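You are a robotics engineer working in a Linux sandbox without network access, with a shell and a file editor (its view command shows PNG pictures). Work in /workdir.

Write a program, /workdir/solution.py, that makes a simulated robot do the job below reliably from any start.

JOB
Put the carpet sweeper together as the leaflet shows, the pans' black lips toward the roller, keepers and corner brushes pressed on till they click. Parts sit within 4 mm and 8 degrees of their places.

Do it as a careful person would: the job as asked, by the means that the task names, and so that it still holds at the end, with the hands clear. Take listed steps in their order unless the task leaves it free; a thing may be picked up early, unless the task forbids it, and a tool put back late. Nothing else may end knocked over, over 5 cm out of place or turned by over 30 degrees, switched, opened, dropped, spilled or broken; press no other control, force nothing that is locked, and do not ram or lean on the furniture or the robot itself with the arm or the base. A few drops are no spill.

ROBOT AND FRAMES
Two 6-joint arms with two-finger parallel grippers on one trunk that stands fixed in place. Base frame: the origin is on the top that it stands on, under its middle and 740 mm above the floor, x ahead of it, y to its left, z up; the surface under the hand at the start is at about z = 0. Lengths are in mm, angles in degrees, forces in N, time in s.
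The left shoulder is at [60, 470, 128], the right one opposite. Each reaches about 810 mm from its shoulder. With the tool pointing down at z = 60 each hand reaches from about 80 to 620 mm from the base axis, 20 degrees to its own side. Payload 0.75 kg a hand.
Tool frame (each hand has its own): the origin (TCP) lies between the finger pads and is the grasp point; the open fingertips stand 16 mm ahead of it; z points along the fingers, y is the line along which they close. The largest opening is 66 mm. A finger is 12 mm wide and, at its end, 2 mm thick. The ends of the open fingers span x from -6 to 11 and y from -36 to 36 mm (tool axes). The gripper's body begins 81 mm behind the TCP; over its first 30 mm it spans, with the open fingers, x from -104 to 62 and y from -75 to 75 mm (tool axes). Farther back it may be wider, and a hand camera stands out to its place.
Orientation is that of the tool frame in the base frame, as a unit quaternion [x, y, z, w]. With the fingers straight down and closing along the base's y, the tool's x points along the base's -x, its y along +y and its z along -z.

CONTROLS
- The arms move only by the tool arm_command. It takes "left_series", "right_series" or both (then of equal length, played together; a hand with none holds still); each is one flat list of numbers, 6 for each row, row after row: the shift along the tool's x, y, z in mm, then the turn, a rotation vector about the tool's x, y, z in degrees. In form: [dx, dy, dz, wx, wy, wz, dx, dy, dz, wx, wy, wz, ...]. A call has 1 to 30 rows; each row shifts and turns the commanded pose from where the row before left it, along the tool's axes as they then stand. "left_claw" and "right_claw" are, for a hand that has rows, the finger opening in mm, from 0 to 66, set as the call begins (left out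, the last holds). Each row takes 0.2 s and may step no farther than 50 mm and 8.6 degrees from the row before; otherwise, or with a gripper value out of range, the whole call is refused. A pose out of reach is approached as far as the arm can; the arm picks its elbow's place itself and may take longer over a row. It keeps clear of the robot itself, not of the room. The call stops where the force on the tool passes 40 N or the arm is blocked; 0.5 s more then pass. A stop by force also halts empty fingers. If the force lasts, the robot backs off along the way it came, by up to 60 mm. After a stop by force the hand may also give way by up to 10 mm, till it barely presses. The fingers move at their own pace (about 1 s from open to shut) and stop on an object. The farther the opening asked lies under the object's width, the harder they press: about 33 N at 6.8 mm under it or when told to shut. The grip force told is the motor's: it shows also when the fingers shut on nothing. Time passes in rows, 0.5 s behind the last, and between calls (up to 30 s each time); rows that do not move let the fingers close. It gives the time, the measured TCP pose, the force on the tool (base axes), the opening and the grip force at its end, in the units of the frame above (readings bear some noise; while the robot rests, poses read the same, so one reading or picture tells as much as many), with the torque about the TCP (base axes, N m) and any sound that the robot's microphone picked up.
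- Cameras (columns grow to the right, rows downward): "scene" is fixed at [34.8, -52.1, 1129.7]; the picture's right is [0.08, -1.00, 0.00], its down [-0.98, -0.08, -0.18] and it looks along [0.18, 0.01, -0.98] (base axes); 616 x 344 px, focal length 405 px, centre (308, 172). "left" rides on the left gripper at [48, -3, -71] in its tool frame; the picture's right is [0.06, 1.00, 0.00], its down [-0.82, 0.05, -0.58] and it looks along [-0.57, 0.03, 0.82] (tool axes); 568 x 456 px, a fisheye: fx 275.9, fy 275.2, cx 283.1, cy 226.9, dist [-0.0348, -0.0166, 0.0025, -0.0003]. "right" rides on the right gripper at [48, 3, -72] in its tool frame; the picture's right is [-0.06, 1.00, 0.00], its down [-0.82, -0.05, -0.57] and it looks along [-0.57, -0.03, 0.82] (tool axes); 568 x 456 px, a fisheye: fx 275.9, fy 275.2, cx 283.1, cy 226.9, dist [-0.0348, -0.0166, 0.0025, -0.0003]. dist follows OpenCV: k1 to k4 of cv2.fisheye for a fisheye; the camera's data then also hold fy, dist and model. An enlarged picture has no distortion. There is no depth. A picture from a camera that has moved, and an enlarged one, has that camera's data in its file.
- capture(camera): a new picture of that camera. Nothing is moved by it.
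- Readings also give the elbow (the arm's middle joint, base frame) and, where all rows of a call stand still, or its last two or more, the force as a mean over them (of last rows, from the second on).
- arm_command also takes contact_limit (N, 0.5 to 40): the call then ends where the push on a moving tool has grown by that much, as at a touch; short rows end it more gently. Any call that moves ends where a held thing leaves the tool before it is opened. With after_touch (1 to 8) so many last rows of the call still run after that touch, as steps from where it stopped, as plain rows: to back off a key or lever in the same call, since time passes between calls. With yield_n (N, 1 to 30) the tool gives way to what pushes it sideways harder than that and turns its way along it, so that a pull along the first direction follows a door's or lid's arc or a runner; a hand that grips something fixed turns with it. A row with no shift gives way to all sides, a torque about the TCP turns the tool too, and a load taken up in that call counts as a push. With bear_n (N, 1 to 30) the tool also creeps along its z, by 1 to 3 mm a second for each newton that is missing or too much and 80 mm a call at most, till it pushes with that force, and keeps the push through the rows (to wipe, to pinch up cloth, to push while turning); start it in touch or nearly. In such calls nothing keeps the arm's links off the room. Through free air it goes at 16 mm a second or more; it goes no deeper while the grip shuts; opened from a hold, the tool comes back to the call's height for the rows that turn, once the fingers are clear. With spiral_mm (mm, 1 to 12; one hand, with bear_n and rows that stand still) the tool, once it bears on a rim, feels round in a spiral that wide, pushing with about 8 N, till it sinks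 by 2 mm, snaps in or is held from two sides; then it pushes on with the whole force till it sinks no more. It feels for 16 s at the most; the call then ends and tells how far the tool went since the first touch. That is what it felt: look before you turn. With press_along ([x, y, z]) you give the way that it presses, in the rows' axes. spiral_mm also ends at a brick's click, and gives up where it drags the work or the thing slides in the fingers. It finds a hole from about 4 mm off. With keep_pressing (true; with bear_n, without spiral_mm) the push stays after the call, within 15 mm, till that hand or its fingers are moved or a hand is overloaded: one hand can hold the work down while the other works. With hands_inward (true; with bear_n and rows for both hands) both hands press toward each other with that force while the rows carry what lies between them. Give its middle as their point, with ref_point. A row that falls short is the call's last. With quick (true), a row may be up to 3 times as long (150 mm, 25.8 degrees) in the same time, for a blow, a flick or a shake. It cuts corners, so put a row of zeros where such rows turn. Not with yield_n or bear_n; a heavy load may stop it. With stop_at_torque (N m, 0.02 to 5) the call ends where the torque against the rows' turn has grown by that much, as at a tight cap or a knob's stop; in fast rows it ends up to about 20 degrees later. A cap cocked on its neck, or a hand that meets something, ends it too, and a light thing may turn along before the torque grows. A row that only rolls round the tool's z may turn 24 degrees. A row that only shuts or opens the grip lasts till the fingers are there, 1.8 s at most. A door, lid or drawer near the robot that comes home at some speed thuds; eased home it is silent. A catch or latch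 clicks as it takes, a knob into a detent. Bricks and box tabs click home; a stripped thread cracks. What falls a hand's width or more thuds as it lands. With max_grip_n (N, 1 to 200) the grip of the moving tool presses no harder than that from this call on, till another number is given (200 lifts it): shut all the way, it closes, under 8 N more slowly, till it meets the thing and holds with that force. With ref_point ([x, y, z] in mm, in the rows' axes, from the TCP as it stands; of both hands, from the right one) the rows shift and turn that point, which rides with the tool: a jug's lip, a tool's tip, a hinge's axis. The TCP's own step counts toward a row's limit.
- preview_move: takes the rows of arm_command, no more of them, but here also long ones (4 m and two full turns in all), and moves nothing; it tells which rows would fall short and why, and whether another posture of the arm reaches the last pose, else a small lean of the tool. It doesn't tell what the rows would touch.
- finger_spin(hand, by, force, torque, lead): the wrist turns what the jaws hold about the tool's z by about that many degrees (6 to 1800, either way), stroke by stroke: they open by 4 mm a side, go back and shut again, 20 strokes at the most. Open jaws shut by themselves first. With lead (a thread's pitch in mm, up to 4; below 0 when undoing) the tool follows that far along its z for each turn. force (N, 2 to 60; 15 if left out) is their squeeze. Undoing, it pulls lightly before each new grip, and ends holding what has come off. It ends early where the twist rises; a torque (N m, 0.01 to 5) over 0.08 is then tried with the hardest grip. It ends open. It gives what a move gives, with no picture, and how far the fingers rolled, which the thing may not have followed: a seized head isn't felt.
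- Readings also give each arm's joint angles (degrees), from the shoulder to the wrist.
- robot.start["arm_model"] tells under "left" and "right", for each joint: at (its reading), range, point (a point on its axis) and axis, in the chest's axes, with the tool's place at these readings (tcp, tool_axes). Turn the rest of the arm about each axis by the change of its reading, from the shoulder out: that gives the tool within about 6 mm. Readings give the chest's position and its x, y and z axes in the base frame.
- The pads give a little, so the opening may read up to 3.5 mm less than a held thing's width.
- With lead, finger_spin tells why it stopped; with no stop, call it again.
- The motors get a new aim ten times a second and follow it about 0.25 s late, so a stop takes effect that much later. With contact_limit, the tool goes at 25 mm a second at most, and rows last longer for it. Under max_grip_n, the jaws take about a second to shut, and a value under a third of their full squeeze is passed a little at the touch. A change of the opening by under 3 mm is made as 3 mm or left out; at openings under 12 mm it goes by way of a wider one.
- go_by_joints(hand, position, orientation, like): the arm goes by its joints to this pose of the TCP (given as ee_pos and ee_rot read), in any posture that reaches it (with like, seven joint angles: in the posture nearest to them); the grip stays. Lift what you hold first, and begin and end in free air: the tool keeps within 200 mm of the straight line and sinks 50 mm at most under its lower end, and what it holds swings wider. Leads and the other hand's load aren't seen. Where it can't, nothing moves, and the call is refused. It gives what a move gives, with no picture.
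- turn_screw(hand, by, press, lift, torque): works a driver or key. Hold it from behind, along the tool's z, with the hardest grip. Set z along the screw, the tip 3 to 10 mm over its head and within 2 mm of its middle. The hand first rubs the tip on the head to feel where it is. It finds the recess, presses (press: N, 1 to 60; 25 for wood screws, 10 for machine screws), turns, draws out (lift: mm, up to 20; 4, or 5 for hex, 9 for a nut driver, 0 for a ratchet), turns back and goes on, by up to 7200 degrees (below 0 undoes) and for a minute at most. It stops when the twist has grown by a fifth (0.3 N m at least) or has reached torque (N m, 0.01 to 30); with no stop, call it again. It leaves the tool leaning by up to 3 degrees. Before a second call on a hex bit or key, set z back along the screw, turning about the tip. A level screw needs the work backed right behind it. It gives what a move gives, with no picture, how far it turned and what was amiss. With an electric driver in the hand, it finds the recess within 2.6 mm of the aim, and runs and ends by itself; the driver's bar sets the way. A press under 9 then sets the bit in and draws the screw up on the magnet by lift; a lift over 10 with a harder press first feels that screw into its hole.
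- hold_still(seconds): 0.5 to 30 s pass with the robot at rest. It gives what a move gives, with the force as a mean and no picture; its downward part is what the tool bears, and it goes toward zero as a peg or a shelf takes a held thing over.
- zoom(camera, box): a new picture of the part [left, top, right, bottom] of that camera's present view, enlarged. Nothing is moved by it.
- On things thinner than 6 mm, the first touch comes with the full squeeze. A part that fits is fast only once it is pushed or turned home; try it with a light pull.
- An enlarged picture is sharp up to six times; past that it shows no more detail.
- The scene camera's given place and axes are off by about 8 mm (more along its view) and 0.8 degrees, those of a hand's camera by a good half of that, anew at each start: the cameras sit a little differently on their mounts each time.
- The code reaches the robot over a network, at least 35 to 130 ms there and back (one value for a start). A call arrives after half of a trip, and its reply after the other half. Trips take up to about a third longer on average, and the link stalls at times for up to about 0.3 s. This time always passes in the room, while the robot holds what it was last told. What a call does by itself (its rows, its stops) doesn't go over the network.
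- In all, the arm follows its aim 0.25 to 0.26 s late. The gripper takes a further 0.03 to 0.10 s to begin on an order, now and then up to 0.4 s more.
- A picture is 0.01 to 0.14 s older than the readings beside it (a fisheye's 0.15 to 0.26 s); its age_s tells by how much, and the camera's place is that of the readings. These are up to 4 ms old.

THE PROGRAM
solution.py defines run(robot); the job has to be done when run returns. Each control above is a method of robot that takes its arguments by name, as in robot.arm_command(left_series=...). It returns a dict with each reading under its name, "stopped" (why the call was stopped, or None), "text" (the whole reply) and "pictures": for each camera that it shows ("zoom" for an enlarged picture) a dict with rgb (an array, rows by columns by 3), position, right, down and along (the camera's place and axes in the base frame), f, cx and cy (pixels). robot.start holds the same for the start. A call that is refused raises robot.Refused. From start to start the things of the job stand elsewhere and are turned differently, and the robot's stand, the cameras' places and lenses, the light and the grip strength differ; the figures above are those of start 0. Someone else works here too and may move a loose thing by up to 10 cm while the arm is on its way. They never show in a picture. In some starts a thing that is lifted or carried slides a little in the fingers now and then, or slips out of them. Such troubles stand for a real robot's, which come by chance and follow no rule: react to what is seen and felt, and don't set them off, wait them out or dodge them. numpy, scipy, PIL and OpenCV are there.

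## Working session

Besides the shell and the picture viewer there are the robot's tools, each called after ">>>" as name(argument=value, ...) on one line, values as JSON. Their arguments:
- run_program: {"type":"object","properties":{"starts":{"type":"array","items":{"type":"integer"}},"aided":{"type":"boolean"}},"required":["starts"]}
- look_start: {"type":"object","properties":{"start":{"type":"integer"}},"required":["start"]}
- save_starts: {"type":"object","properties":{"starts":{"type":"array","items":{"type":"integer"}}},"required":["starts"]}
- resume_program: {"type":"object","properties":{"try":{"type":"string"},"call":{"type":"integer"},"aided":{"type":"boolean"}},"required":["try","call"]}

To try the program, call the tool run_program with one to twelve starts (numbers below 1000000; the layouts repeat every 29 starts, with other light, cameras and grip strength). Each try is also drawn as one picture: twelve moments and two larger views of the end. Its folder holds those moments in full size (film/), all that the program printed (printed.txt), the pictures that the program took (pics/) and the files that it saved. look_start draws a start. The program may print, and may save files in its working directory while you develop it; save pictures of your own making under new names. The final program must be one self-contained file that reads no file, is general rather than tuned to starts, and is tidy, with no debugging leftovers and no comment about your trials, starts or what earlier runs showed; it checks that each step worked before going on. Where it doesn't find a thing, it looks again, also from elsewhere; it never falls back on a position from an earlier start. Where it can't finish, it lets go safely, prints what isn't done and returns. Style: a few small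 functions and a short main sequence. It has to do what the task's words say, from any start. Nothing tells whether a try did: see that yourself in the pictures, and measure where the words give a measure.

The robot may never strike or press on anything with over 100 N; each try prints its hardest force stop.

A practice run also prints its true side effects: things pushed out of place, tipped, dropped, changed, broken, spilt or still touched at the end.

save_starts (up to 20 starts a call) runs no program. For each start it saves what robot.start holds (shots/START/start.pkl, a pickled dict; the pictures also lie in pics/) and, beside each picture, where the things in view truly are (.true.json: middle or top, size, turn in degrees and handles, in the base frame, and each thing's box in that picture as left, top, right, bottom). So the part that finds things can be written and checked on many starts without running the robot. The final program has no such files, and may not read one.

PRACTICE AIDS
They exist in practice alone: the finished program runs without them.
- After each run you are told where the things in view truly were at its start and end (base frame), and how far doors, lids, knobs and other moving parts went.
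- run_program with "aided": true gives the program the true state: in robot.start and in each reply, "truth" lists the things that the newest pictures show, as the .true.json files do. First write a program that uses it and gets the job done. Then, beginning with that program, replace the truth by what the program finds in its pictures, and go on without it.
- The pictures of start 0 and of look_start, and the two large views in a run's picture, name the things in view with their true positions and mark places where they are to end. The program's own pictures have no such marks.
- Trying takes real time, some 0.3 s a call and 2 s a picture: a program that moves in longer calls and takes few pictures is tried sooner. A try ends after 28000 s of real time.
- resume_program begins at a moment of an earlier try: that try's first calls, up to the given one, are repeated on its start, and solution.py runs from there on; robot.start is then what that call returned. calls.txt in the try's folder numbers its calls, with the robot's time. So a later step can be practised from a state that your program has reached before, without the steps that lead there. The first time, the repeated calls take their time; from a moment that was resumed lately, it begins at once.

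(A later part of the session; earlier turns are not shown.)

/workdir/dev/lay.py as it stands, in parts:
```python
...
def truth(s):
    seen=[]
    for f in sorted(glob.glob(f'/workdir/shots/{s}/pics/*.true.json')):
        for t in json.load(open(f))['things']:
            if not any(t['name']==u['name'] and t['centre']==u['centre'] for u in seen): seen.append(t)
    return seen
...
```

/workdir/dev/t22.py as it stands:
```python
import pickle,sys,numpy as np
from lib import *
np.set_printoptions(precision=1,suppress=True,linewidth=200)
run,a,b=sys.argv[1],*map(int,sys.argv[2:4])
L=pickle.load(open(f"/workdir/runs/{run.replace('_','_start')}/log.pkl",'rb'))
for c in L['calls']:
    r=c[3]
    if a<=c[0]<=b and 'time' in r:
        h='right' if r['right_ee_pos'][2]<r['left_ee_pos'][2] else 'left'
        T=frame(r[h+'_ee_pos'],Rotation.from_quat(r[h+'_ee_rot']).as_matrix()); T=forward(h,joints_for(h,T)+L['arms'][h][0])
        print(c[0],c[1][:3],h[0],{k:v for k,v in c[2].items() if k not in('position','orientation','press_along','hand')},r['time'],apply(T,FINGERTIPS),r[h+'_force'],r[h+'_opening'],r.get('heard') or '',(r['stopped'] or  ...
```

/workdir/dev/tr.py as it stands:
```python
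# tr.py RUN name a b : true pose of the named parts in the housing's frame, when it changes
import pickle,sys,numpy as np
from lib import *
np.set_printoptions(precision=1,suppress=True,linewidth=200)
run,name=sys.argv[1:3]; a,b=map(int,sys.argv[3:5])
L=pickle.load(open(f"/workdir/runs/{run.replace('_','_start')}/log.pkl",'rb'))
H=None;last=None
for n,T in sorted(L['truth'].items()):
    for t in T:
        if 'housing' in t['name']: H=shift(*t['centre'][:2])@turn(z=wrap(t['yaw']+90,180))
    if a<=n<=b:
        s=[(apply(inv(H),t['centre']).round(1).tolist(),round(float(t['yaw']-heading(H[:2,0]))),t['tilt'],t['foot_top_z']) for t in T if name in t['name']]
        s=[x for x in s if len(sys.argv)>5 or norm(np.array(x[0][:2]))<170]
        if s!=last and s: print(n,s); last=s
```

```bash
cd /workdir/dev; cat p8_plan.py; sed -n 1,230p p9_job.py
```

```text
# ---------------------------------------------------------------- choosing grips and ways

class Relief:
    """How high things stand over each square millimetre of the table, and within three margins round it."""

    MARGINS = ((1, 100.0), (3, 1.0), (8, 0.4))  # each with the cost of coming that near

    def __init__(self, solids, wall):
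        heights, self.wall = np.zeros(EXTENT.astype(int), np.float32), wall
        slices = [(z, points[points[:, 2] > z - 1]) for points in solids for z in np.unique(points[:, 2].round())]
        for z, points in sorted(slices, key=lambda piece: piece[0]):
            outline = cv2.convexHull((8 * (points[:, :2] - CORNER))[:, ::-1].astype(np.int32))
            cv2.fillConvexPoly(heights, outline, z, shift=3)
        discs = (cv2.getStructuringElement(cv2.MORPH_ELLIPSE, (2 * m - 1,) * 2) for m, _ in self.MARGINS)
        self.heights = [cv2.dilate(heights, disc) + min(m, 2) - 1 for disc, (m, _) in zip(discs, self.MARGINS)]

    def crowding(self, points):
        """The cost of having clouds of points where they are; far out it counts on walls."""
        x, y, z = np.moveaxis(points, -1, 0)
        cell = tuple(np.moveaxis((points[..., :2] - CORNER).round().clip(0, EXTENT - 1).astype(int), -1, 0))
        near = sum(cost * (z < heights[cell]).any(-1) for heights, (_, cost) in zip(self.heights, self.MARGINS))
        return near + np.maximum(np.maximum(x - self.wall, np.abs(y) - 560), 0).max(-1) / 25


def efforts(kind, holds, pose, relief, gap):
    """For each arm and grip, what it costs to hold the part at this pose, and with which of the part's turns."""
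    tools = pose @ kind.turns[:, None] @ np.array([grip.tool for grip in holds])
    tilt = np.degrees(np.arccos(-tools[..., 2, 2].clip(-1, 1)))
    camera_height = tools[..., 2, :3] @ [48, 0, -71]
    cost = (tilt / 25) ** 2 + 100 * (tilt > 53) + (86 - camera_height) / 50 + [grip.cost for grip in holds]
    cost += (tools[..., 2, 1] / 0.13) ** 2 + 100 * (np.abs(tools[..., 2, 1]) > 0.45)
    for i, j in np.argwhere(cost < 100):
        cost[i, j] += relief.crowding(apply(tools[i, j], hand_points(round(holds[j].width + 2 * gap))))
    cost = np.array([cost + strain(side, tools) for side in SIDE])
    return cost.min(1), cost.argmin(1)


def free_spots(kind, relief, wood):
    """Roomy poses for a part on bare table that both arms may reach, at all headings."""
    bare = wood & (relief.heights[0][::int(CELL), ::int(CELL)] < 2)
    room = CELL * cv2.distanceTransform(bare.astype(np.uint8), cv2.DIST_L2, 5)
    for rest, yaw in itertools.product(kind.rests[not kind.stands:], range(0, 360, 30)):
        places = RNG.uniform([90, -220], [280, 220], (150, 2))
        outline = apply(turn(z=yaw) @ rest, kind.shape.p[::5])[:, :2]
        free = room[tuple(((places[:, None] + outline - CORNER) / CELL).astype(int).T)].min(0)
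        worth = np.minimum(free, 45) - np.abs(places[:, 1]) / 6 - 100 * (free < 12)
        yield from (shift(*places[i]) @ turn(z=yaw) @ rest for i in np.argsort(-worth)[:2] if free[i] >= 12)


def easiest(relief, side, tools, costs, opening):
    """The one of the tool poses that costs least, strain and crowding counted in."""
    crowding = [relief.crowding(apply(tool, hand_points(opening))) for tool in tools]
    return tools[np.argmin(costs + crowding + strain(side, tools))]


def slants(point, leans):
    """Poses at a point with z pointing down, at all headings and these leans, and the cost of each lean."""
    yaws, leans = np.array(list(itertools.product(range(0, 360, 15), leans))).T
    return np.array([downward(point, yaw, lean) for yaw, lean in zip(yaws, leans)]), leans


Leg = collections.namedtuple("Leg", "side part grip goal final choice")
REGRIP = 4.0  # the cost of putting a part down on the way


def plan(bench, kind, seat, shunned):
    """The first leg of the easiest way to bring a loose part to a seat, by way of the table if need be."""
    parts = [part for part in bench.loose(kind) if bench.over_housing(part.pose[:3, 3])] or bench.loose(kind)
    starts = [efforts(kind, kind.grips, part.pose, bench.relief(part), GAP) for part in parts]
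    starts = [(cost + shunned, turns) for cost, turns in starts]
    goals = [bench.housing @ kind.seats[seat]]
    ends = [efforts(kind, kind.grips, goals[0], bench.relief(*parts), GAP / 2)]

    def links(rows):
        return np.array([[a + b for b, _ in ends] for a, _ in rows])

    if links(starts).min() > REGRIP + 1:
        relief = bench.relief()
        goals += free_spots(kind, relief, bench.wood)
        ends += [efforts(kind, kind.grips, spot, relief, GAP) for spot in goals[1:]]
    between = links(ends).min((2, 3)) + REGRIP
    onward = np.r_[0, between[1:, 0]]
    onward = np.minimum(onward, (between + onward).min(1))
    total = links(starts) + onward[:, None, None]
    i, j, arm, g = np.unravel_index(total.argmin(), total.shape)
    if total.min() >= 100:
        raise Setback(f"there is no way to take hold of the {kind.name} where it lies")
    first, last = kind.turns[starts[i][1][arm, g]], kind.turns[ends[j][1][arm, g]]
    if DEBUG: print(' plan', list(SIDE)[arm], g, 'cost', round(starts[i][0][arm,g],1), round(ends[j][0][arm,g],1), round(onward[j],1), 'to', unstep(goals[j]).round())
    grip = kind.grips[g]._replace(tool=first @ kind.grips[g].tool)
    return Leg(list(SIDE)[arm], parts[i], grip, goals[j] @ last @ inv(first), j == 0, (arm, g))


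def resting_place(bench, arm, origin):
    """Where to leave the held part: on bare table if the grip allows it, else where it came from."""
    kind, relief, places = arm.load.kind, bench.relief(arm.load), [(20, origin)]
    for spot in free_spots(kind, relief, bench.wood):
        costs, turns = efforts(kind, [Grip(inv(arm.held), arm.opening())], spot, relief, GAP)
        mine = list(SIDE).index(arm.side), 0
        places.append((costs[mine], spot @ kind.turns[turns[mine]]))
    return min(places, key=lambda place: place[0])[1]


# ---------------------------------------------------------------- the bench and looking about on it

GAP = 6.0  # room between an open finger and the part
TRAVEL, CARRY = 145.0, 85.0  # how high an empty hand and a load keep over the table
HOME = {side: downward([300, 470 * sign, 240]) for side, sign in SIDE.items()}
LOOKOUTS = [(480, 480), (480, 280), (480, 90), (290, 130), (70, 120), (70, 290), (280, 320), (260, 520)]


class Bench:
    """What is known of the things on the table, and the arms that work on them."""

    def __init__(self, robot):
        self.robot, self.arms = robot, {side: Arm(robot, side) for side in SIDE}
        self.housing, self.leaflet, self.parts, self.wood = None, None, [], None
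        self.scene_error = np.eye(4)  # from where the scene camera shows the housing to where the hands find it

    def of(self, kind):
        return [part for part in self.parts if part.kind is kind]

    def loose(self, kind):
        return [part for part in self.of(kind) if part.seat is None]

    def in_seat(self, kind, seat):
        return next((part for part in self.of(kind) if part.seat == seat), None)

    def unfinished(self):
        """The seats that are still to be filled or pressed home, in the leaflet's order."""
        return [(kind, seat) for kind in KINDS for seat in range(len(kind.seats))
                if not (part := self.in_seat(kind, seat)) or kind.stud and not part.clicked]

    def over_housing(self, points):
        return (np.abs(apply(inv(self.housing), points)[..., :2]) < [110, 130]).all(-1)

    @staticmethod
    def may_lie_at(point):
        return min(norm(point[:2] - shoulder(side)[:2]) for side in SIDE) > 108 and norm(point[:2]) > 50 and point[0] > -30

    def things(self, *left_out):
        return [(HOUSING, self.housing, 0.3)] + [(p.kind.shape, p.pose, 1.0) for p in self.parts if p not in left_out]

    def relief(self, *left_out):
        solids = [apply(pose, points) for shape, pose, _ in self.things(*left_out) for points in shape.solids]
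        solids += [apply(self.leaflet, strip) for strip in LEAFLET_ZONE]
        return Relief(solids + FIXTURES, self.leaflet[0, 3] + 200)

    def use(self, side):
        """Gives an arm, with the other one out of its way."""
        for other, arm in self.arms.items():
            if other != side and norm(unstep(inv(HOME[other]) @ arm.tool())) > 30:
                self.travel(arm, HOME[other])
        return self.arms.get(side)

    def nearer_arm(self, part):
        return self.use("left" if part.pose[1, 3] > 0 else "right")

    def travel(self, arm, goal, **options):
        """Goes up, across and down; by way of the free middle of the arm's side if the direct way is tight."""
        def lifted(pose):
            return within_reach(arm.side, shift(z=max(height - apply(pose, points)[:, 2].min(), 0)) @ pose)

        def tightness(poses):
            path = [q for a, b in zip(poses, poses[1:]) for q in arm.route(a, b)]
            return max(relief.crowding(apply(forward(arm.side, q), points)) for q in path)

        points, height = hand_points(OPEN), TRAVEL
        if arm.load:
            points, height = np.vstack([points, apply(arm.held, arm.load.kind.shape.p[::10])]), CARRY
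        relief, up, over = self.relief(arm.load), lifted(arm.tool()), lifted(goal)
        middle = [shift(z=30) @ lifted(frame([260, 230 * SIDE[arm.side], 0], pose[:3, :3])) for pose in (up, over)]
        way = min([[up, over], [up, middle[0], over], [up, middle[1], over], [up, *middle, over]],
                  key=lambda poses: tightness(poses) + 0.1 * len(poses))
        arm.move(*way, goal, **options)

    def look_at(self, x, y, side):
        """A hand's view of a place on the table, from above as nearly as may be."""
        sights, leans = slants([x, y, 20], range(-30, 31, 10))
        tools = sights @ shift(z=-300) @ turn(y=10) @ shift(-48, 0, 71)
        arm = self.use(side)
        self.travel(arm, easiest(self.relief(), side, tools, (leans / 20) ** 2 + 0.2 * tools[:, 0, 0], OPEN), opening=OPEN)
        return arm.look()

    def survey(self, wobble):
        """Views of the whole table."""
        places = [(np.multiply(place, [1, SIDE[side]]), side) for side in SIDE for place in LOOKOUTS]
        views = [self.look_at(*place + RNG.uniform(-wobble, wobble, 2), side) for place, side in places]
        self.wood = from_above(views, "wood", 0) > 0.5
        return views

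    def follow_housing(self, view, rough=True):
        """Corrects the housing's pose by a hand's view; tells whether it shows there."""
        for spread in [[2, 2, 2, 0.4, 0.4, 0.7], [5, 5, 3, 0.7, 0.7, 2], [14, 14, 4, 0.7, 0.7, 4]][rough:]:
            pose, share = fit(HOUSING, self.housing, spread, [view], self.things()[1:], spread[0] > 2)
            if DEBUG: print('  housing', round(share,2), unstep(inv(self.housing)@pose).round(1))
            if share > 0.65:
                self.move_housing(pose)
                return True
        return False

    def move_housing(self, pose):
        for part in self.parts:
            if part.seat is not None:
                part.pose = pose @ inv(self.housing) @ part.pose
        self.housing = pose

    def housing_in_scene(self):
        """Where the scene camera shows the housing; the hands draw back if they hide it."""
        for back in (0, 80):
            for arm in self.arms.values():
                arm.move(within_reach(arm.side, shift(z=max(200 - arm.tool()[2, 3], 0)) @ arm.tool()),
                         shift(-back / 2, SIDE[arm.side] * back / 2) @ HOME[arm.side])
            pose = find_housing(View(self.robot.capture(camera="scene")["pictures"]["scene"]))
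            if pose is not None:
                return self.scene_error @ pose
        raise GiveUp("the housing was not found")


def calibrate(bench):
    """Finds the housing and learns from it how far the arms' readings are off."""
    for arm in bench.arms.values():
        arm.tie()
    for _ in range(3):
        with contextlib.suppress(Setback):
            housing, sightings, fingers = bench.housing_in_scene(), [], {}
            for arm in bench.arms.values():
                seen, fingers[arm] = sight_housing(arm, housing)
                sightings += seen
                arm.move(HOME[arm.side])
            moved = norm(unstep(inv(housing) @ bench.housing_in_scene()))
            if DEBUG: print('moved', moved, len(sightings))
            if moved < 4 and len(sightings) > 1.5 * len(SIGHTS):
                bench.housing, misses = solve_offsets(sightings, fingers, housing)
                bench.leaflet = shift(*bench.housing[:2, 3] + [200, 0])
                if DEBUG: print('cal', misses.round(1))
                if np.median(misses) < 2.5:
                    bench.scene_error = bench.housing @ inv(housing)
                    return
    raise GiveUp("the hands' cameras do not agree on the housing")


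# How far a part may be from where it is thought to be: shifts and turns.
ROUGHLY, NEARLY, CLOSELY = ((5, 5, 3), (0.7, 0.7, 3)), ((2, 2, 2.5), (0.5, 0.5, 1)), ((1.5, 1.5, 1.5), (0.4, 0.4, 0.7))
SEATED, ASKEW = ((2, 2, 3), (2, 2, 2)), ((5, 5, 6), (7, 7, 7))
GRIPPED, SLID = ((1, 0.3, 1), (0.7, 1, 0.4)), ((6, 0.3, 6), (2, 12, 2))  # these two in the tool's axes


def sight(bench, part, views, doubt, wider=ASKEW, axes=np.eye(4)):
    """Corrects a part's pose by some views, searching wider if it matches poorly; tells whether it shows there."""
    kind, guess, best = part.kind, part.pose, 0.0
    for moves, turns in (doubt, wider):
        spread = kind.spread(inv(axes) @ guess, moves, turns)
        pose, share = fit(kind.shape, guess, spread, views, bench.things(part), rough=moves[0] > 2)
        if DEBUG: print('  part', round(share,2), round(likeness(kind, pose, views, bench.housing),2), unstep(inv(guess)@pose).round(1))
        if share > max(0.5, best + 0.1) and likeness(kind, pose, views, bench.housing) > 0.15:
            part.pose, best = pose, share
        if best > 0.65:
            break
    return best > 0


def seat_of(bench, part, sideways, height, angle):
    """The seat in which the part lies, with neither end standing higher than this, or None."""
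    for seat, pose in enumerate(part.kind.seats):
        errors = [unstep(inv(bench.housing @ pose) @ part.pose @ spin) for spin in part.kind.turns]
        error = min(errors, key=lambda e: norm(e[3:]))
        rise = error[2] + 1.5 * part.kind.long * abs(error[3])
        if DEBUG and norm(error[:2]) < 20: print('  left', part.kind.name, seat, error.round(1))
        if norm(error[:2]) < sideways and -7 < rise < height and norm(error[3:] * part.kind.free) < angle:
            return seat
    return None


def plain_seat(bench, part, views):
    """The seat in which the views show the part beyond doubt, or None."""
    return seat_of(bench, part, 3, 4, 4) if sight(bench, part, views, SEATED) else None


def housing_views(bench, arm, point):
    """Views of a point of the housing from either side, each placed by the housing as it shows there."""
    point = apply(inv(bench.housing), point)
    for _ in range(2):
        views = []
        for sway in (-20, 20):
            bench.travel(arm, facing(arm.side, apply(bench.housing, point), 140, 10, sway), opening=OPEN)
            if bench.follow_housing(view := arm.look()):
                views.append(view.moved(inv(bench.housing)))
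        if len(views) == 2:
            return [view.moved(bench.housing) for view in views]
        bench.move_housing(bench.housing_in_scene())
    raise Setback("the housing does not show where it was")


def inspect(bench, arm, part):
    """Measures from two sides how a part lies in the housing; it is forgotten if it does not show there."""
    views = housing_views(bench, arm, part.pose[:3, 3])
    if sight(bench, part, views, SEATED):
        part.seat = seat_of(bench, part, 4, 6, 6)
    elif part.seat is None or likeness(part.kind, part.pose, views, bench.housing) < 0.2:
        bench.parts.remove(part)


def inspect_all(bench, kinds):
    """Makes sure that the fitted parts of these kinds are still in their seats."""
    views = housing_views(bench, bench.use("left"), apply(bench.housing, [0, 0, 40]))
    fitted = [part for part in bench.parts if part.kind in kinds and part.seat is not None]
    for part in [part for part in fitted if plain_seat(bench, part, views) != part.seat]:
        inspect(bench, bench.nearer_arm(part), part)


def look_around(bench, wobble):
    """Finds the leaflet and the loose parts afresh."""
    views = bench.survey(wobble)
    bench.parts = [part for part in bench.parts if part.seat is not None]
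    if not any(bench.follow_housing(view) for view in best_views(views, bench.housing[:3, 3])):
        bench.move_housing(bench.housing_in_scene())
    pose, share = fit(LEAFLET, bench.leaflet, [30, 30, 0.5, 0.2, 0.2, 1.5],
                      best_views(views, bench.leaflet[:3, 3], 4), bench.things())
    if DEBUG: print('leaflet', round(share,2), pose[:3,3].round())
    if share > 0.5:
        bench.leaflet = pose
    for kind in KINDS:
        if len(bench.of(kind)) < len(kind.seats):
            spot(bench, kind, views)
    for part in [part for part in bench.parts if part.seat is None and bench.over_housing(part.pose[:3, 3])]:
        inspect(bench, bench.nearer_arm(part), part)


# ---------------------------------------------------------------- the work
```

```bash
cd /workdir/dev; sed -n 231,460p p9_job.py
```

```text
def pick(bench, arm, part, grip):
    """Goes to the part by sight, takes it and lifts it."""
    name = part.kind.name
    bench.travel(arm, within_reach(arm.side, part.pose @ grip.tool @ shift(15, 0, -100)), opening=OPEN)
    if not sight(bench, part, [arm.look()], ROUGHLY):
        raise Lost(f"the {name} is not where it was")
    arm.move(part.pose @ grip.tool @ shift(z=-50), opening=grip.width + 2 * GAP)
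    if not sight(bench, part, [arm.look()], NEARLY):
        raise Lost(f"the {name} has been moved")
    arm.move(part.pose @ grip.tool, pace=10, rest=True, contact_limit=22)
    if not sight(bench, part, [arm.look()], CLOSELY):
        raise Lost(f"the {name} is not between the fingers")
    arm.settle(part.pose @ grip.tool, FINGERTIPS, 0.7)
    held = at_tips(turn(x=grip.roll)) @ inv(arm.tool()) @ part.pose
    arm.set_fingers(0)
    if DEBUG: print('  grip', arm.opening(), arm.reading[arm.side+'_grasp_force'], unstep(inv(held@grip.tool)).round(1))
    if not 0.9 * grip.width - 3 < arm.opening() < grip.width + 2.5:
        raise Lost(f"the fingers missed the {name}")
    arm.load, arm.held, arm.heard = part, shift(y=-apply(held @ grip.tool, FINGERTIPS)[1]) @ held, ""
    arm.move(shift(z=45) @ arm.tool(), pace=10)


def check_hold(bench, arm):
    """Looks how the held part lies in the fingers now; gives the view."""
    if not arm.holds():
        raise Lost(f"the {arm.load.kind.name} slipped out of the fingers")
    view = arm.look()
    arm.load.pose = view.tool @ arm.held
    if DEBUG: print('  held', arm.opening())
    sight(bench, arm.load, [view], GRIPPED, SLID, view.tool)
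    arm.held = inv(view.tool) @ arm.load.pose
    return view


def let_go(arm):
    """Opens a little, so that the fingers do not wedge, and draws back to where the camera shows the part."""
    arm.load = None
    arm.set_fingers(np.clip(arm.opening() + GAP + 1, 12, OPEN))
    arm.move(within_reach(arm.side, arm.tool() @ shift(z=-30), 595), pace=10)
    arm.move(within_reach(arm.side, arm.tool() @ shift(10, 0, -55)), opening=OPEN)


def carry(bench, arm, pose):
    bench.travel(arm, within_reach(arm.side, pose @ inv(arm.held)))


def put_down(bench, arm, goal):
    """Sets the held part down by touch, to be taken anew."""
    part = arm.load
    carry(bench, arm, shift(z=35) @ goal)
    check_hold(bench, arm)
    arm.move(shift(z=5) @ goal @ inv(arm.held), pace=8, rest=True)
    arm.lower((arm.tool() @ arm.held - goal)[2, 3] + 3, arm.held[:3, 3])
    part.pose = arm.tool() @ arm.held
    if DEBUG: print('  down', unstep(inv(goal)@part.pose).round(1), arm.reading[arm.side+'_force'])
    let_go(arm)
    if not sight(bench, part, [arm.look()], ROUGHLY):
        raise Lost(f"the {part.kind.name} did not stay where it was put")


FEELERS = [(0, 0), (0, 0), (1.2, 0), (-1.2, 0), (0, 1.5), (0, -1.5)]  # the aim's offsets, try by try


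def insert(bench, arm, seat):
    """Lowers the held part into its seat; where it stays on the rim, lifts it and aims anew."""
    part, kind = arm.load, arm.load.kind

    def above(height, feeler=(0, 0)):
        return bench.housing @ shift(*feeler, height) @ seat

    def height():
        return (arm.tool() @ arm.held - above(0))[2, 3]

    near = False
    for feeler in FEELERS:
        if not near:
            carry(bench, arm, above(60))
            near = bench.follow_housing(check_hold(bench, arm))
        if near:
            arm.move(above(kind.depth + 4) @ inv(arm.held), pace=10, rest=True)
            near = bench.follow_housing(check_hold(bench, arm), rough=False)
        if not near:
            bench.move_housing(bench.housing_in_scene())
            continue
        arm.settle(above(kind.depth + 3, feeler) @ inv(arm.held), arm.held[:3, 3])
        if DEBUG: print('  hover', unstep(inv(above(0))@arm.tool()@arm.held).round(1))
        if height() > kind.depth + 8:
            break
        arm.lower(height() + 2, arm.held[:3, 3])
        if DEBUG: print('  down', unstep(inv(above(0))@arm.tool()@arm.held).round(1), arm.reading[arm.side+'_force'])
        bench.follow_housing(check_hold(bench, arm), rough=False)
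        if DEBUG: print('  seat', unstep(inv(above(0))@part.pose).round(1))
        if height() < min(kind.depth - 5, 6) or "snap" in arm.heard:
            return
    raise Setback(f"the {kind.name} does not go into its place")


def check_seat(bench, arm, part):
    """Sees whether the part that has just been let go lies in a seat."""
    if bench.follow_housing(view := arm.look()):
        part.seat = plain_seat(bench, part, [view])
    if part.seat is None:
        inspect(bench, arm, part)
    if part not in bench.parts:
        raise Lost(f"the {part.kind.name} is not in its place")
    if part.seat is None:
        raise Setback(f"the {part.kind.name} does not lie well in its place")


def press_home(bench, arm, part):
    """Presses on the part with the shut fingers, harder each time, till it clicks."""
    tools, leans = slants(apply(part.pose, part.kind.stud), range(-30, 31, 5))
    tools = np.array([tool @ shift(*-FINGERTIPS) @ shift(x=lean / 6) for tool, lean in zip(tools, leans)])
    roll = np.abs(joints_for(arm.side, tools)[:, 5] - arm.joints()[5])
    touch = easiest(bench.relief(part), arm.side, tools, (leans / 20) ** 2 + roll / 200, 0)
    above = within_reach(arm.side, shift(z=45) @ touch)
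    for force in (18, 24, 30):
        arm.move(above, shift(z=7) @ touch, pace=15, opening=0, rest=True)
        arm.settle(shift(z=5) @ touch, FINGERTIPS, 0.8)
        arm.lower(7.9, FINGERTIPS)
        if DEBUG: print('  tips', offset(touch, arm.tool(), FINGERTIPS).round(1), arm.reading[arm.side+'_force'], touch[:3,2].round(2))
        try:
            arm.press(force)
        finally:
            part.clicked = "snap" in arm.heard
        arm.move(above, pace=15)
        if part.clicked:
            return
    raise Setback(f"the {part.kind.name} does not click")


def bring(bench, leg, seat):
    """Carries out one leg of a part's way to its seat; a part that cannot get on is set aside."""
    part, arm, goal = leg.part, bench.use(leg.side), inv(bench.housing) @ leg.goal
    pick(bench, arm, part, leg.grip)
    origin = part.pose
    try:
        if not leg.final:
            return put_down(bench, arm, leg.goal)
        insert(bench, arm, goal)
    except Setback as why:
        if DEBUG: print('  setback', why)
        if not arm.holds():
            raise Lost(str(why))
        put_down(bench, arm, resting_place(bench, arm, origin))
        raise
    if part.kind.stud and "snap" in arm.heard:
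        part.seat, part.clicked = seat, True
    let_go(arm)
    if not part.clicked:
        check_seat(bench, arm, part)
    if part.kind.stud:
        press_home(bench, arm, part)


def draw_back(bench):
    """Takes the hands away from whatever they were doing; a load is first lowered onto what is below it."""
    for arm in bench.arms.values():
        with contextlib.suppress(Setback):
            if arm.load and arm.holds():
                arm.lower(arm.tool()[2, 3], FINGERTIPS)
            if arm.asked < OPEN:
                let_go(arm)


def fill_seat(bench, kind, seat):
    """Fits a part into a seat; after a setback it tries another grip, and looks about if the part is lost."""
    shunned, searches = np.zeros((len(SIDE), len(kind.grips))), 0
    for _ in range(20):
        if (kind, seat) not in bench.unfinished():
            return
        if DEBUG: print(kind.name, seat, bench.robot.n); checkpoint(bench)
        leg = None
        try:
            if part := bench.in_seat(kind, seat):
                inspect(bench, arm := bench.nearer_arm(part), part)
                if bench.in_seat(kind, seat):
                    arm.heard = ""
                    press_home(bench, arm, part)
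            elif bench.loose(kind):
                leg = plan(bench, kind, seat, shunned)
                bring(bench, leg, seat)
            elif searches < 6:
                searches += 1
                look_around(bench, 25 * min(searches - 1, 2))
            else:
                raise GiveUp(f"a {kind.name} was not found")
        except Setback as why:
            print(f"{kind.name}: {why}; trying again")
            draw_back(bench)
            if leg:
                shunned[leg.choice] += 2
            if isinstance(why, Lost) or not leg:
                bench.parts = [part for part in bench.parts if part.kind is not kind or part.seat is not None]
    raise GiveUp(f"a {kind.name} would not go into its place")


def assemble(bench, kinds, unsecured):
    """Fills the seats of these kinds in order, then makes sure that no unsecured part has come out meanwhile."""
    for _ in range(3):
        for kind, seat in bench.unfinished():
            if kind in kinds:
                fill_seat(bench, kind, seat)
        if DEBUG: print('inspect', bench.robot.n); checkpoint(bench)
        with contextlib.suppress(Setback):
            inspect_all(bench, unsecured)
            if not any(kind in kinds for kind, _ in bench.unfinished()):
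                return
    raise GiveUp("the parts do not stay in their places")


def run(robot):
    bench = Bench(robot)
    try:
        calibrate(bench)
        assemble(bench, KINDS[:-1], unsecured=[ROLLER, COMB, PAN, WHEEL])
        assemble(bench, KINDS, unsecured=[PAN])
    except (GiveUp, robot.Refused) as why:
        print(f"Stopped: {why}")
    with contextlib.suppress(Setback, robot.Refused):
        draw_back(bench)
        if bench.housing is not None:
            bench.use(None)
    left = [f"{kind.name} {seat + 1}" for kind, seat in bench.unfinished()]
    print("Not done: " + ", ".join(left) if left else "The sweeper is put together.")
```

```bash
cd /workdir/dev; export OMP_NUM_THREADS=1 OPENBLAS_NUM_THREADS=1; tail -n 60 ../runs/027_start9/out.txt | cut -c1-220; ls ../runs/027_start9 | head -50
```

```text
  hover [ 0.1  0.4 13.1  0.3  0.1  0.2]
  down [ 0.5  0.3 -0.1  0.3  0.1  0.2] [1.5, -2.3, 4.0]
  held 11.2
  part 0.99 0.83 [ 0.  -0.1  0.3  0.   0.3 -0.2]
  housing 0.99 [ 0.1  0.8 -0.1  0.1 -0.1  0. ]
  seat [-0.2  0.2  0.1  0.4  0.5  0.1]
  housing 0.91 [ 0.6 -0.2 -0.7 -0.1  0.   0.1]
  part 0.98 0.9 [-0.2 -0.2 -0.  -0.7 -0.3 -0.2]
  left keeper 0 [-0.3  0.5  0.9 -0.3  0.2 -0.2]
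  tips [ 0.8 -1.   1.9 -0.1] [-2.5, 4.2, 5.2] [-0.  0. -1.]
  HEARD snap
  push 18 [ 0.   0.2 -1.1 -0.4] [1.7, -3.2, 15.6]
  push 18 [ 0.   0.4 -0.8 -0.2] [1.0, -0.7, 2.2]
keeper 1 650
 plan left 24 cost 5.3 5.7 0.0 to [328. -94.  48.  -1.  -0.  90.]
  part 0.71 0.77 [ 1.9  0.3 -2.2 -0.   0.2  0.3]
  part 0.72 0.79 [ 0.4 -0.4 -0.1 -0.1  0.1 -0.1]
  part 0.54 0.68 [ 0.5  1.6 -0.7 -0.   0.   0.2]
  part 0.92 0.78 [  4.2   2.4  -9.8   1.5 -17.6   0.5]
keeper: stopped in row 4 (left hand): the force on the tool passed its limit at 53 N (the readings are from after the stop); the commanded pose is now the measured one; trying again
keeper 1 661
 plan left 6 cost 6.1 0.3 14.5 to [ 95. -51.  12.   0.   0. 120.]
  part 0.92 0.79 [-2.   1.3  0.7 -0.   0.3 -0.5]
  part 0.9 0.8 [ 0.2  0.7  0.5 -0.   0.1  0.1]
  part 0.84 0.77 [ 0.5  0.8  0.9 -0.2  0.2  0. ]
  grip 11.0 33.1 [ 0.4  0.   0.6 -0.1 -0.3  0.2]
  held 11.0
  part 0.67 0.79 [-0.   0.6  1.   0.6 -0.1  0.5]
  down [-1.9  0.4 -3.6  0.1 -0.1 -0.2] [0.9, -4.8, -0.5]
  part 0.92 0.89 [ 0.6 -5.  -0.6 -0.1 -0.   1.4]
keeper 1 679
 plan right 24 cost 5.3 5.2 0.0 to [328. -94.  48.  -1.  -0.  90.]
  part 0.61 0.77 [-2.5 -1.1 -1.9 -0.   0.  -0.2]
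  part 0.6 0.76 [-3.3 -0.6 -3.3  0.2  0.9 -0.3]
  part 0.66 0.77 [ 0.2  0.9  0.6  0.1  0.  -0.1]
  part 0.4 0.49 [-1.5  0.8 -0.5  0.2 -0.   0.5]
  part 0.9 0.77 [-6.5  1.  -4.9  3.  18.  -0.3]
keeper: stopped in row 5 (right hand): the force on the tool passed its limit at 46 N (the readings are from after the stop); the commanded pose is now the measured one; trying again
keeper 1 691
 plan right 6 cost 6.5 0.3 14.5 to [  98. -131.   12.    0.    0.  120.]
  part 0.92 0.82 [ 0.5  1.6 -0.5 -0.2 -0.3  0.3]
  part 0.94 0.82 [-0.3 -0.8 -0.8 -0.2 -0.3  0. ]
  part 0.76 0.77 [ 0.5 -0.2 -0.9 -0.  -0.3 -0.2]
  grip 11.2 33.0 [ 0.   1.  -1.3  0.2 -0.3 -0.1]
  held 11.2
  part 0.47 0.66 [-0.1 -0.1  0.3  0.5 -0.1 -0.6]
  part 0.91 0.77 [ 0.2  1.3 12.5 -3.1  0.4 -0.5]
  down [ 1.1  1.5 -2.5  0.6  0.3 -0.2] [-0.1, -1.8, 5.0]
  part 0.95 0.88 [-0.1 -3.  -0.5  0.1 -0.6  0.3]
keeper 1 716
 plan right 28 cost 5.3 5.2 0.0 to [328. -94.  48.  -1.  -0.  90.]
  part 0.65 0.76 [ 2.7 -0.5  0.9 -0.   0.1  0.2]
  part 0.65 0.77 [ 0.7  1.3 -2.   0.   0.   0.1]
  part 0.23 0.46 [ 0.8 -0.1 -0.1 -0.1 -0.   1.1]
  part 0.84 0.78 [  6.3   1.7  -7.2  -2.3 -18.4   4.6]
keeper: stopped in row 4 (right hand): the force on the tool passed its limit at 57 N (the readings are from after the stop); the commanded pose is now the measured one; trying again
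keeper 1 729
 plan right 23 cost 5.9 6.6 0.0 to [328. -94.  48.  -1.  -0.  90.]
Stopped: it found no way there; nothing moved
Not done: keeper 2
calls.txt
ck_119.pkl
ck_198.pkl
ck_218.pkl
ck_243.pkl
ck_265.pkl
ck_312.pkl
ck_346.pkl
ck_38.pkl
ck_391.pkl
ck_403.pkl
ck_441.pkl
ck_474.pkl
ck_496.pkl
ck_514.pkl
ck_544.pkl
ck_567.pkl
ck_590.pkl
ck_614.pkl
ck_622.pkl
ck_650.pkl
ck_661.pkl
ck_679.pkl
ck_691.pkl
ck_716.pkl
ck_729.pkl
ck_75.pkl
ck_97.pkl
film
film.png
log.pkl
out.txt
pics
printed.txt
solution.py
```

```bash
cd /workdir/dev; grep -n "^keeper 1" ../runs/027_start2/out.txt | head -3; awk '/^keeper 1/{f=1} f' ../runs/027_start2/out.txt | head -50 | cut -c1-220
```

```text
613:keeper 1 790
620:keeper 1 810
625:keeper 1 817
keeper 1 790
 plan left 24 cost 5.4 5.7 0.0 to [327. -88.  48.  -0.  -0.  89.]
  part 0.78 0.83 [ 1.  -2.6 -5.2 -0.1  0.2  0.3]
  part 0.9 0.87 [ 0.9 -0.1 -0.3 -0.1  0.2 -0.1]
  part 0.72 0.7 [ 0.  -0.3  0.3  0.2 -0.2  0. ]
  grip 30.8 32.4 [ 0.   0.  -0.7 -0.8  0.4 -0.5]
keeper: stopped in row 5 (left hand): the held thing left the tool; the commanded pose is now the measured one; trying again
keeper 1 810
 plan left 28 cost 5.4 5.7 0.0 to [327. -88.  48.  -0.  -0.  89.]
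  part 0.09 0.15 [-2.8  2.3 -0.7  0.1 -0.  -1.5]
  part 0.51 0.21 [  0.9  -0.6   2.   -1.4 -23.6 -22.7]
keeper: stopped in row 6 (left hand): the force on the tool passed its limit at 46 N (the readings are from after the stop); the commanded pose is now the measured one; trying again
keeper 1 817
 plan left 6 cost 10.7 0.7 14.5 to [ 94. -72.  12.   0.   0. 120.]
keeper: out of reach; trying again
keeper 1 819
 plan left 17 cost 10.7 0.3 15.0 to [99. 90. 12.  0.  0. 60.]
keeper: out of reach; trying again
keeper 1 821
 plan left 5 cost 10.9 0.3 14.9 to [ 94. 113.  12.   0.   0. -60.]
keeper: out of reach; trying again
keeper 1 823
 plan left 16 cost 10.9 0.3 15.0 to [102. 131.  12.   0.   0.  60.]
keeper: out of reach; trying again
keeper 1 825
 plan left 4 cost 10.9 0.6 15.0 to [92. 94. 12.  0.  0. 60.]
keeper: out of reach; trying again
keeper 1 827
 plan left 15 cost 10.9 0.7 14.5 to [ 91. -50.  12.   0.   0. -60.]
keeper: out of reach; trying again
keeper 1 829
 plan left 7 cost 11.0 0.7 14.5 to [120. -58.  12.   0.   0. -60.]
keeper: out of reach; trying again
keeper 1 831
 plan left 18 cost 11.0 0.8 14.5 to [108. -69.  12.   0.   0. 120.]
keeper: out of reach; trying again
keeper 1 833
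 plan left 3 cost 11.4 1.4 14.5 to [ 91. -41.  12.   0.   0. -60.]
keeper: out of reach; trying again
keeper 1 835
 plan left 14 cost 11.4 1.4 14.5 to [105. -63.  12.   0.   0. 120.]
keeper: out of reach; trying again
keeper 1 837
 plan left 6 cost 12.7 0.6 14.5 to [100. -66.  12.   0.   0. 120.]
keeper: out of reach; trying again
keeper 1 839
 plan left 8 cost 11.5 1.5 14.5 to [118. -60.  12.   0.   0. 120.]
keeper: out of reach; trying again
keeper 1 841
 plan left 19 cost 11.5 1.5 14.5 to [ 94. -88.  12.   0.   0. -60.]
```

```bash
cd /workdir/dev; export OMP_NUM_THREADS=1 OPENBLAS_NUM_THREADS=1; cat fits.py; python t22.py 027_9 650 661; python tr.py 027_9 keeper 650 740 all | cut -c1-250; python t22.py 027_2 790 822;
```

```text
# usage: fits.py RUN n1 n2 ... [-s scale] [-c cols] : overlays of the fits made right after those call numbers (a:b for a range)
import lib,sys,glob
from lib import *
from viz import *
def shape_of(n): return getattr(lib,n) if n=='HOUSING' else getattr(lib,n).shape if n else None
def view_of(run,L,rec):
    vid,pose,tool,op,cast=rec; v=getview(lib,run,vid,L); v.pose=pose; return v
if __name__=='__main__':
    a=sys.argv[1:]; s=1.;c=3;crop=300
    for k in('-s','-c','-h'):
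        if k in a:
            i=a.index(k); val=float(a[i+1]); del a[i:i+2]
            if k=='-s': s=val
            elif k=='-h': crop=int(val)
            else: c=int(val)
    run=glob.glob('/workdir/runs/'+a[0].replace('_','_start') if '_' in a[0] else '/workdir/runs/'+a[0]+'*')[0]; L=pickle.load(open(run+'/log.pkl','rb')); ims=[];lab=[]
    ns=[n for x in a[1:] for n in(range(int(x.split(':')[0]),int(x.split(':')[1])+1) if ':' in x else [int(x)])]
    for n in ns:
        fs=[f for f in L['fits'] if f['n']==n and f['shape']]
        if not fs:
            for vid in [v for v in L['views'] if int(v.split('_')[0])==n]: ims.append(canvas(getview(lib,run,vid,L),s)[:int(crop*s)]); lab.append(vid)
            continue
        v=view_of(run,L,fs[-1]['views'][-1]); fs=fs[-3:]
        ims.append(overlay(lib,v,[(shape_of(f['shape']),f['pose']) for f in sorted(fs,key=lambda f:f['shape']=='HOUSING')],s,[(shape_of(f['shape']),f['pose'],1) for f in fs[-2:]])[:int(crop*s)]); lab.append(f"{n} "+' '.join(f"{f['shape'][:3]} {f['share']:.2f}" for f in fs))
    mont(ims,c,'/workdir/out/a.png',1,lab)
650 arm l {} 1122.2 [327.5  85.1 104.3] [0.1, 0.7, -1.3] 0.0  
651 arm l {'left_claw': 66.0} 1128.6 [232.4 310.5 103.6] [0.3, 0.1, 0.4] 65.9  
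653 arm l {'left_claw': 44.0} 1130.0 [207.  316.   57.3] [0.6, -0.3, 2.2] 44.0  
655 arm l {'contact_limit': 22} 1133.4 [174.4 327.   20.2] [0.0, -0.3, 7.1] 44.2  
657 arm l {} 1134.9 [172.6 324.1  26.1] [-2.4, 1.9, 7.2] 44.0  stopped in row 4 (le
658 go_ l {} 1135.9 [172.5 324.   25.5] [-0.1, 0.4, 5.7] 44.0  
659 arm l {'left_claw': 51.0} 1136.8 [172.5 324.1  25.5] [-0.7, 1.2, 7.4] 51.0  
660 arm l {} 1138.2 [198.5 317.9  41.5] [-2.7, 1.2, 0.5] 51.0  
661 arm l {'left_claw': 66.0} 1139.4 [237.4 309.1  80.8] [-2.6, 1.4, 0.4] 65.9  
650 [([0.0, 90.0, 48.0], 90, 0, [36.0, 59.0]), ([-153.0, 331.0, 12.0], -14, 178, [-2.0, 26.0])]
670 [([0.0, 90.0, 48.0], 90, 0, [36.0, 59.0]), ([-153.0, 331.0, 14.0], -13, 163, [-2.0, 29.0])]
671 [([0.0, 90.0, 48.0], 90, 0, [36.0, 59.0]), ([-154.0, 333.0, 59.0], -13, 162, [43.0, 76.0])]
672 [([0.0, 90.0, 48.0], 90, 0, [36.0, 59.0]), ([-240.0, -51.0, 57.0], 120, 178, [42.0, 72.0])]
674 [([0.0, 90.0, 48.0], 90, 0, [36.0, 59.0]), ([-240.0, -52.0, 26.0], 120, 177, [10.0, 41.0])]
675 [([0.0, 90.0, 48.0], 90, 0, [36.0, 59.0]), ([-240.0, -50.0, 17.0], 120, 177, [1.0, 32.0])]
676 [([0.0, 90.0, 48.0], 90, 0, [36.0, 59.0]), ([-241.0, -51.0, 12.0], 121, 180, [0.0, 23.0])]
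685 [([0.0, 90.0, 48.0], 90, 0, [36.0, 59.0]), ([-242.0, -46.0, 12.0], 121, 180, [0.0, 23.0])]
706 [([0.0, 90.0, 48.0], 90, 0, [36.0, 59.0]), ([-242.0, -45.0, 13.0], 121, 162, [0.0, 26.0])]
707 [([0.0, 90.0, 48.0], 90, 0, [36.0, 59.0]), ([-244.0, -46.0, 56.0], 121, 162, [43.0, 69.0])]
708 [([0.0, 90.0, 48.0], 90, 0, [36.0, 59.0]), ([-151.0, -168.0, 117.0], -134, 171, [92.0, 142.0])]
709 [([0.0, 90.0, 48.0], 90, 0, [36.0, 59.0]), ([-229.0, -124.0, 59.0], -61, 177, [44.0, 75.0])]
711 [([0.0, 90.0, 48.0], 90, 0, [36.0, 59.0]), ([-230.0, -125.0, 17.0], -60, 179, [3.0, 30.0])]
712 [([0.0, 90.0, 48.0], 90, 0, [36.0, 59.0]), ([-230.0, -124.0, 12.0], -60, 179, [-2.0, 25.0])]
713 [([0.0, 90.0, 48.0], 90, 0, [36.0, 59.0]), ([-230.0, -124.0, 12.0], -60, 180, [0.0, 23.0])]
723 [([0.0, 90.0, 48.0], 90, 0, [36.0, 59.0]), ([-232.0, -121.0, 12.0], -55, 180, [0.0, 23.0])]
725 [([0.0, 90.0, 48.0], 90, 0, [36.0, 59.0]), ([-233.0, -119.0, 12.0], -50, 180, [0.0, 23.0])]
790 arm l {} 1258.8 [331.9  92.2 103.9] [-0.7, -0.7, -2.1] 0.0  
791 arm l {'left_claw': 66.0} 1265.7 [124.8 290.8 103.7] [0.0, -0.1, 1.0] 65.5  
793 arm l {'left_claw': 44.0} 1267.2 [ 97.9 296.5  53.6] [0.2, -0.2, 1.7] 43.5  
795 arm l {'contact_limit': 22} 1270.7 [ 63.1 297.1  18.1] [2.1, -0.6, 2.9] 43.6  
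797 arm l {} 1272.3 [ 62.2 297.4  18.9] [0.2, -0.3, -1.1] 43.5  
798 arm l {} 1273.7 [ 62.  297.6  19.1] [0.0, 0.5, 0.0] 43.5  
799 arm l {} 1275.1 [ 62.  297.6  19.1] [-0.2, 0.0, 0.2] 43.5  
800 arm l {} 1276.5 [ 61.9 298.6  19.7] [1.1, 0.1, -0.5] 43.5  
801 arm l {} 1277.9 [ 61.4 297.1  18.1] [1.2, 1.6, 7.0] 43.4  
802 arm l {} 1279.3 [ 61.7 297.   18. ] [2.9, 0.3, 5.7] 43.4  
803 arm l {} 1280.8 [ 61.9 297.1  17.9] [1.4, -0.3, 3.1] 43.4  
804 arm l {} 1282.2 [ 62.1 298.6  18.6] [-0.9, 2.5, 1.1] 43.5  
805 arm l {'left_claw': 0.0} 1283.4 [ 62.1 298.4  18.7] [-1.1, 0.9, 0.2] 30.8  
806 arm l {} 1284.9 [ 62.4 298.7  61.5] [0.3, 0.3, -2.7] 0.0  stopped in row 5 (le
807 go_ l {} 1285.8 [ 62.4 299.   61.4] [-0.4, -0.3, 0.9] 0.0  
808 arm l {'left_claw': 12.0} 1286.8 [ 62.5 299.1  60.7] [0.2, 0.0, -0.2] 12.0  
809 arm l {} 1288.2 [ 84.3 295.8  81.2] [-0.3, 0.6, -2.0] 12.0  
810 arm l {'left_claw': 66.0} 1289.4 [118.2 293.3 125.9] [-0.5, 0.4, -1.6] 65.5  
811 arm l {'left_claw': 66.0} 1291.4 [123.9 292.3  96.2] [0.3, 0.0, 1.9] 65.5  
813 arm l {'left_claw': 44.0} 1293.8 [113.  278.1  55.9] [-1.5, 1.9, 4.6] 43.6  stopped in row 6 (le
814 go_ l {} 1294.7 [112.9 278.   55.7] [-0.5, -0.5, 6.4] 43.6  
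815 arm l {'left_claw': 50.6} 1295.7 [112.9 278.   55.6] [-0.3, 0.4, 8.5] 50.5  
816 arm l {} 1297.1 [138.5 266.7  67.1] [-0.9, 2.0, 0.2] 50.5  
817 arm l {'left_claw': 66.0} 1298.3 [180.7 249.3  97.5] [-3.0, 2.8, 0.2] 65.5  
818 arm l {'left_claw': 66.0} 1300.0 [178.4 250.5 178.8] [1.0, 0.1, -1.2] 65.5  
819 go_ l {} 1300.9 [178.8 250.4 177.6] [-0.7, -1.2, 1.5] 65.5  
820 arm l {'left_claw': 66.0} 1302.1 [178.7 250.4 177.5] [0.9, -1.4, 0.0] 65.5  
821 go_ l {} 1302.9 [179.1 250.  175.6] [-0.5, 0.0, 0.7] 65.5  
822 arm l {'left_claw': 66.0} 1304.0 [179.1 250.  175.4] [0.5, -1.1, -1.1] 65.5  
```

```bash
cd /workdir/dev; export OMP_NUM_THREADS=1 OPENBLAS_NUM_THREADS=1; python fits.py 027_9 652 654 656 663 665 667 -c 3 -h 330; cat lay.py; python - <<'E'
from lay import *
for s in range(29):
    try:
        print(s,[(t['centre'],t['tilt']) for t in truth(s) if 'keeper' in t['name']])
    except Exception as e: print(s,e)
E
```

```text
import json,glob,numpy as np,cv2
def truth(s):
    seen=[]
    for f in sorted(glob.glob(f'/workdir/shots/{s}/pics/*.true.json')):
        for t in json.load(open(f))['things']:
            if not any(t['name']==u['name'] and t['centre']==u['centre'] for u in seen): seen.append(t)
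    return seen
if __name__=='__main__':
    im=np.full((800,1400,3),255,np.uint8); P=lambda x,y:(int(700-y),int(720-x))
    col={'hou':(0,0,255),'rol':(0,0,0),'com':(0,200,255),'pan':(150,150,150),'whe':(80,80,0),'kee':(255,0,0),'cor':(0,160,0)}
    for s in range(29):
        T=truth(s); 
        if len(T)!=16: print(s,len(T))
        for t in T:
            k=[k for k in col if k in t['name']][0]; c=t['centre']
            b=cv2.boxPoints(((c[0],c[1]),(t['size'][0],t['size'][1]),t['yaw']))
            cv2.polylines(im,[np.array([P(*p) for p in b])],True,col[k],1)
            if k in('cor','kee') or k=='pan' and abs(t['yaw']+90)>3: cv2.putText(im,str(s),P(c[0],c[1]+8),0,.33,col[k],1)
    for x,y,r in((0,0,45),(60,470,100),(60,-470,100)): cv2.circle(im,P(x,y),r,(0,0,0),2)
    cv2.imwrite('/workdir/out/a.png',im)
0 [([107.0, 170.0, 12.0], 0), ([232.0, 344.0, 15.0], 1)]
1 [([549.0, 315.0, 14.0], 1), ([109.0, -34.0, 12.0], 0)]
2 [([207.0, 187.0, 15.0], 1), ([66.0, 299.0, 12.0], 0)]
3 [([311.0, 140.0, 6.0], 90), ([215.0, 346.0, 15.0], 1)]
4 [([130.0, 110.0, 12.0], 0), ([216.0, 375.0, 15.0], 72)]
5 [([198.0, 233.0, 14.0], 8), ([251.0, 300.0, 18.0], 0)]
6 [([72.0, 269.0, 12.0], 0), ([201.0, 350.0, 18.0], 0)]
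7 [([103.0, 112.0, 12.0], 0), ([239.0, 424.0, 15.0], 1)]
8 [([209.0, 169.0, 15.0], 1), ([220.0, 303.0, 16.0], 0)]
9 [([223.0, 168.0, 15.0], 2), ([185.0, 326.0, 12.0], 178)]
10 [([253.0, 350.0, 18.0], 0), ([99.0, 314.0, 14.0], 1)]
11 [([303.0, 200.0, 18.0], 0), ([122.0, 208.0, 12.0], 0)]
12 [([160.0, 207.0, 12.0], 0), ([225.0, 367.0, 15.0], 1)]
13 [([118.0, 63.0, 12.0], 0), ([364.0, 49.0, 12.0], 0)]
14 [([295.0, 363.0, 18.0], 0), ([219.0, 317.0, 16.0], 0)]
15 [([303.0, 200.0, 18.0], 0), ([198.0, 251.0, 14.0], 3)]
16 [([164.0, 178.0, 12.0], 0), ([196.0, 365.0, 14.0], 2)]
17 [([250.0, 225.0, 18.0], 0), ([166.0, 209.0, 16.0], 0)]
18 [([296.0, 316.0, 18.0], 0), ([185.0, 282.0, 14.0], 4)]
19 [([170.0, 237.0, 15.0], 1), ([104.0, 310.0, 14.0], 1)]
20 [([293.0, 293.0, 18.0], 0), ([167.0, 221.0, 14.0], 2)]
21 [([57.0, 167.0, 12.0], 0), ([256.0, 389.0, 15.0], 1)]
22 [([191.0, 317.0, 14.0], 4), ([273.0, 258.0, 16.0], 0)]
23 [([303.0, 350.0, 18.0], 0), ([123.0, 214.0, 12.0], 0)]
24 [([303.0, 200.0, 18.0], 0), ([193.0, 189.0, 14.0], 3)]
25 [([119.0, 126.0, 12.0], 0), ([249.0, 450.0, 15.0], 1)]
26 [([272.0, 368.0, 16.0], 0), ([109.0, 66.0, 12.0], 0)]
27 [([107.0, 248.0, 12.0], 0), ([173.0, 113.0, 14.0], 2)]
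28 [([170.0, 351.0, 6.0], 90), ([251.0, 350.0, 18.0], 0)]
```

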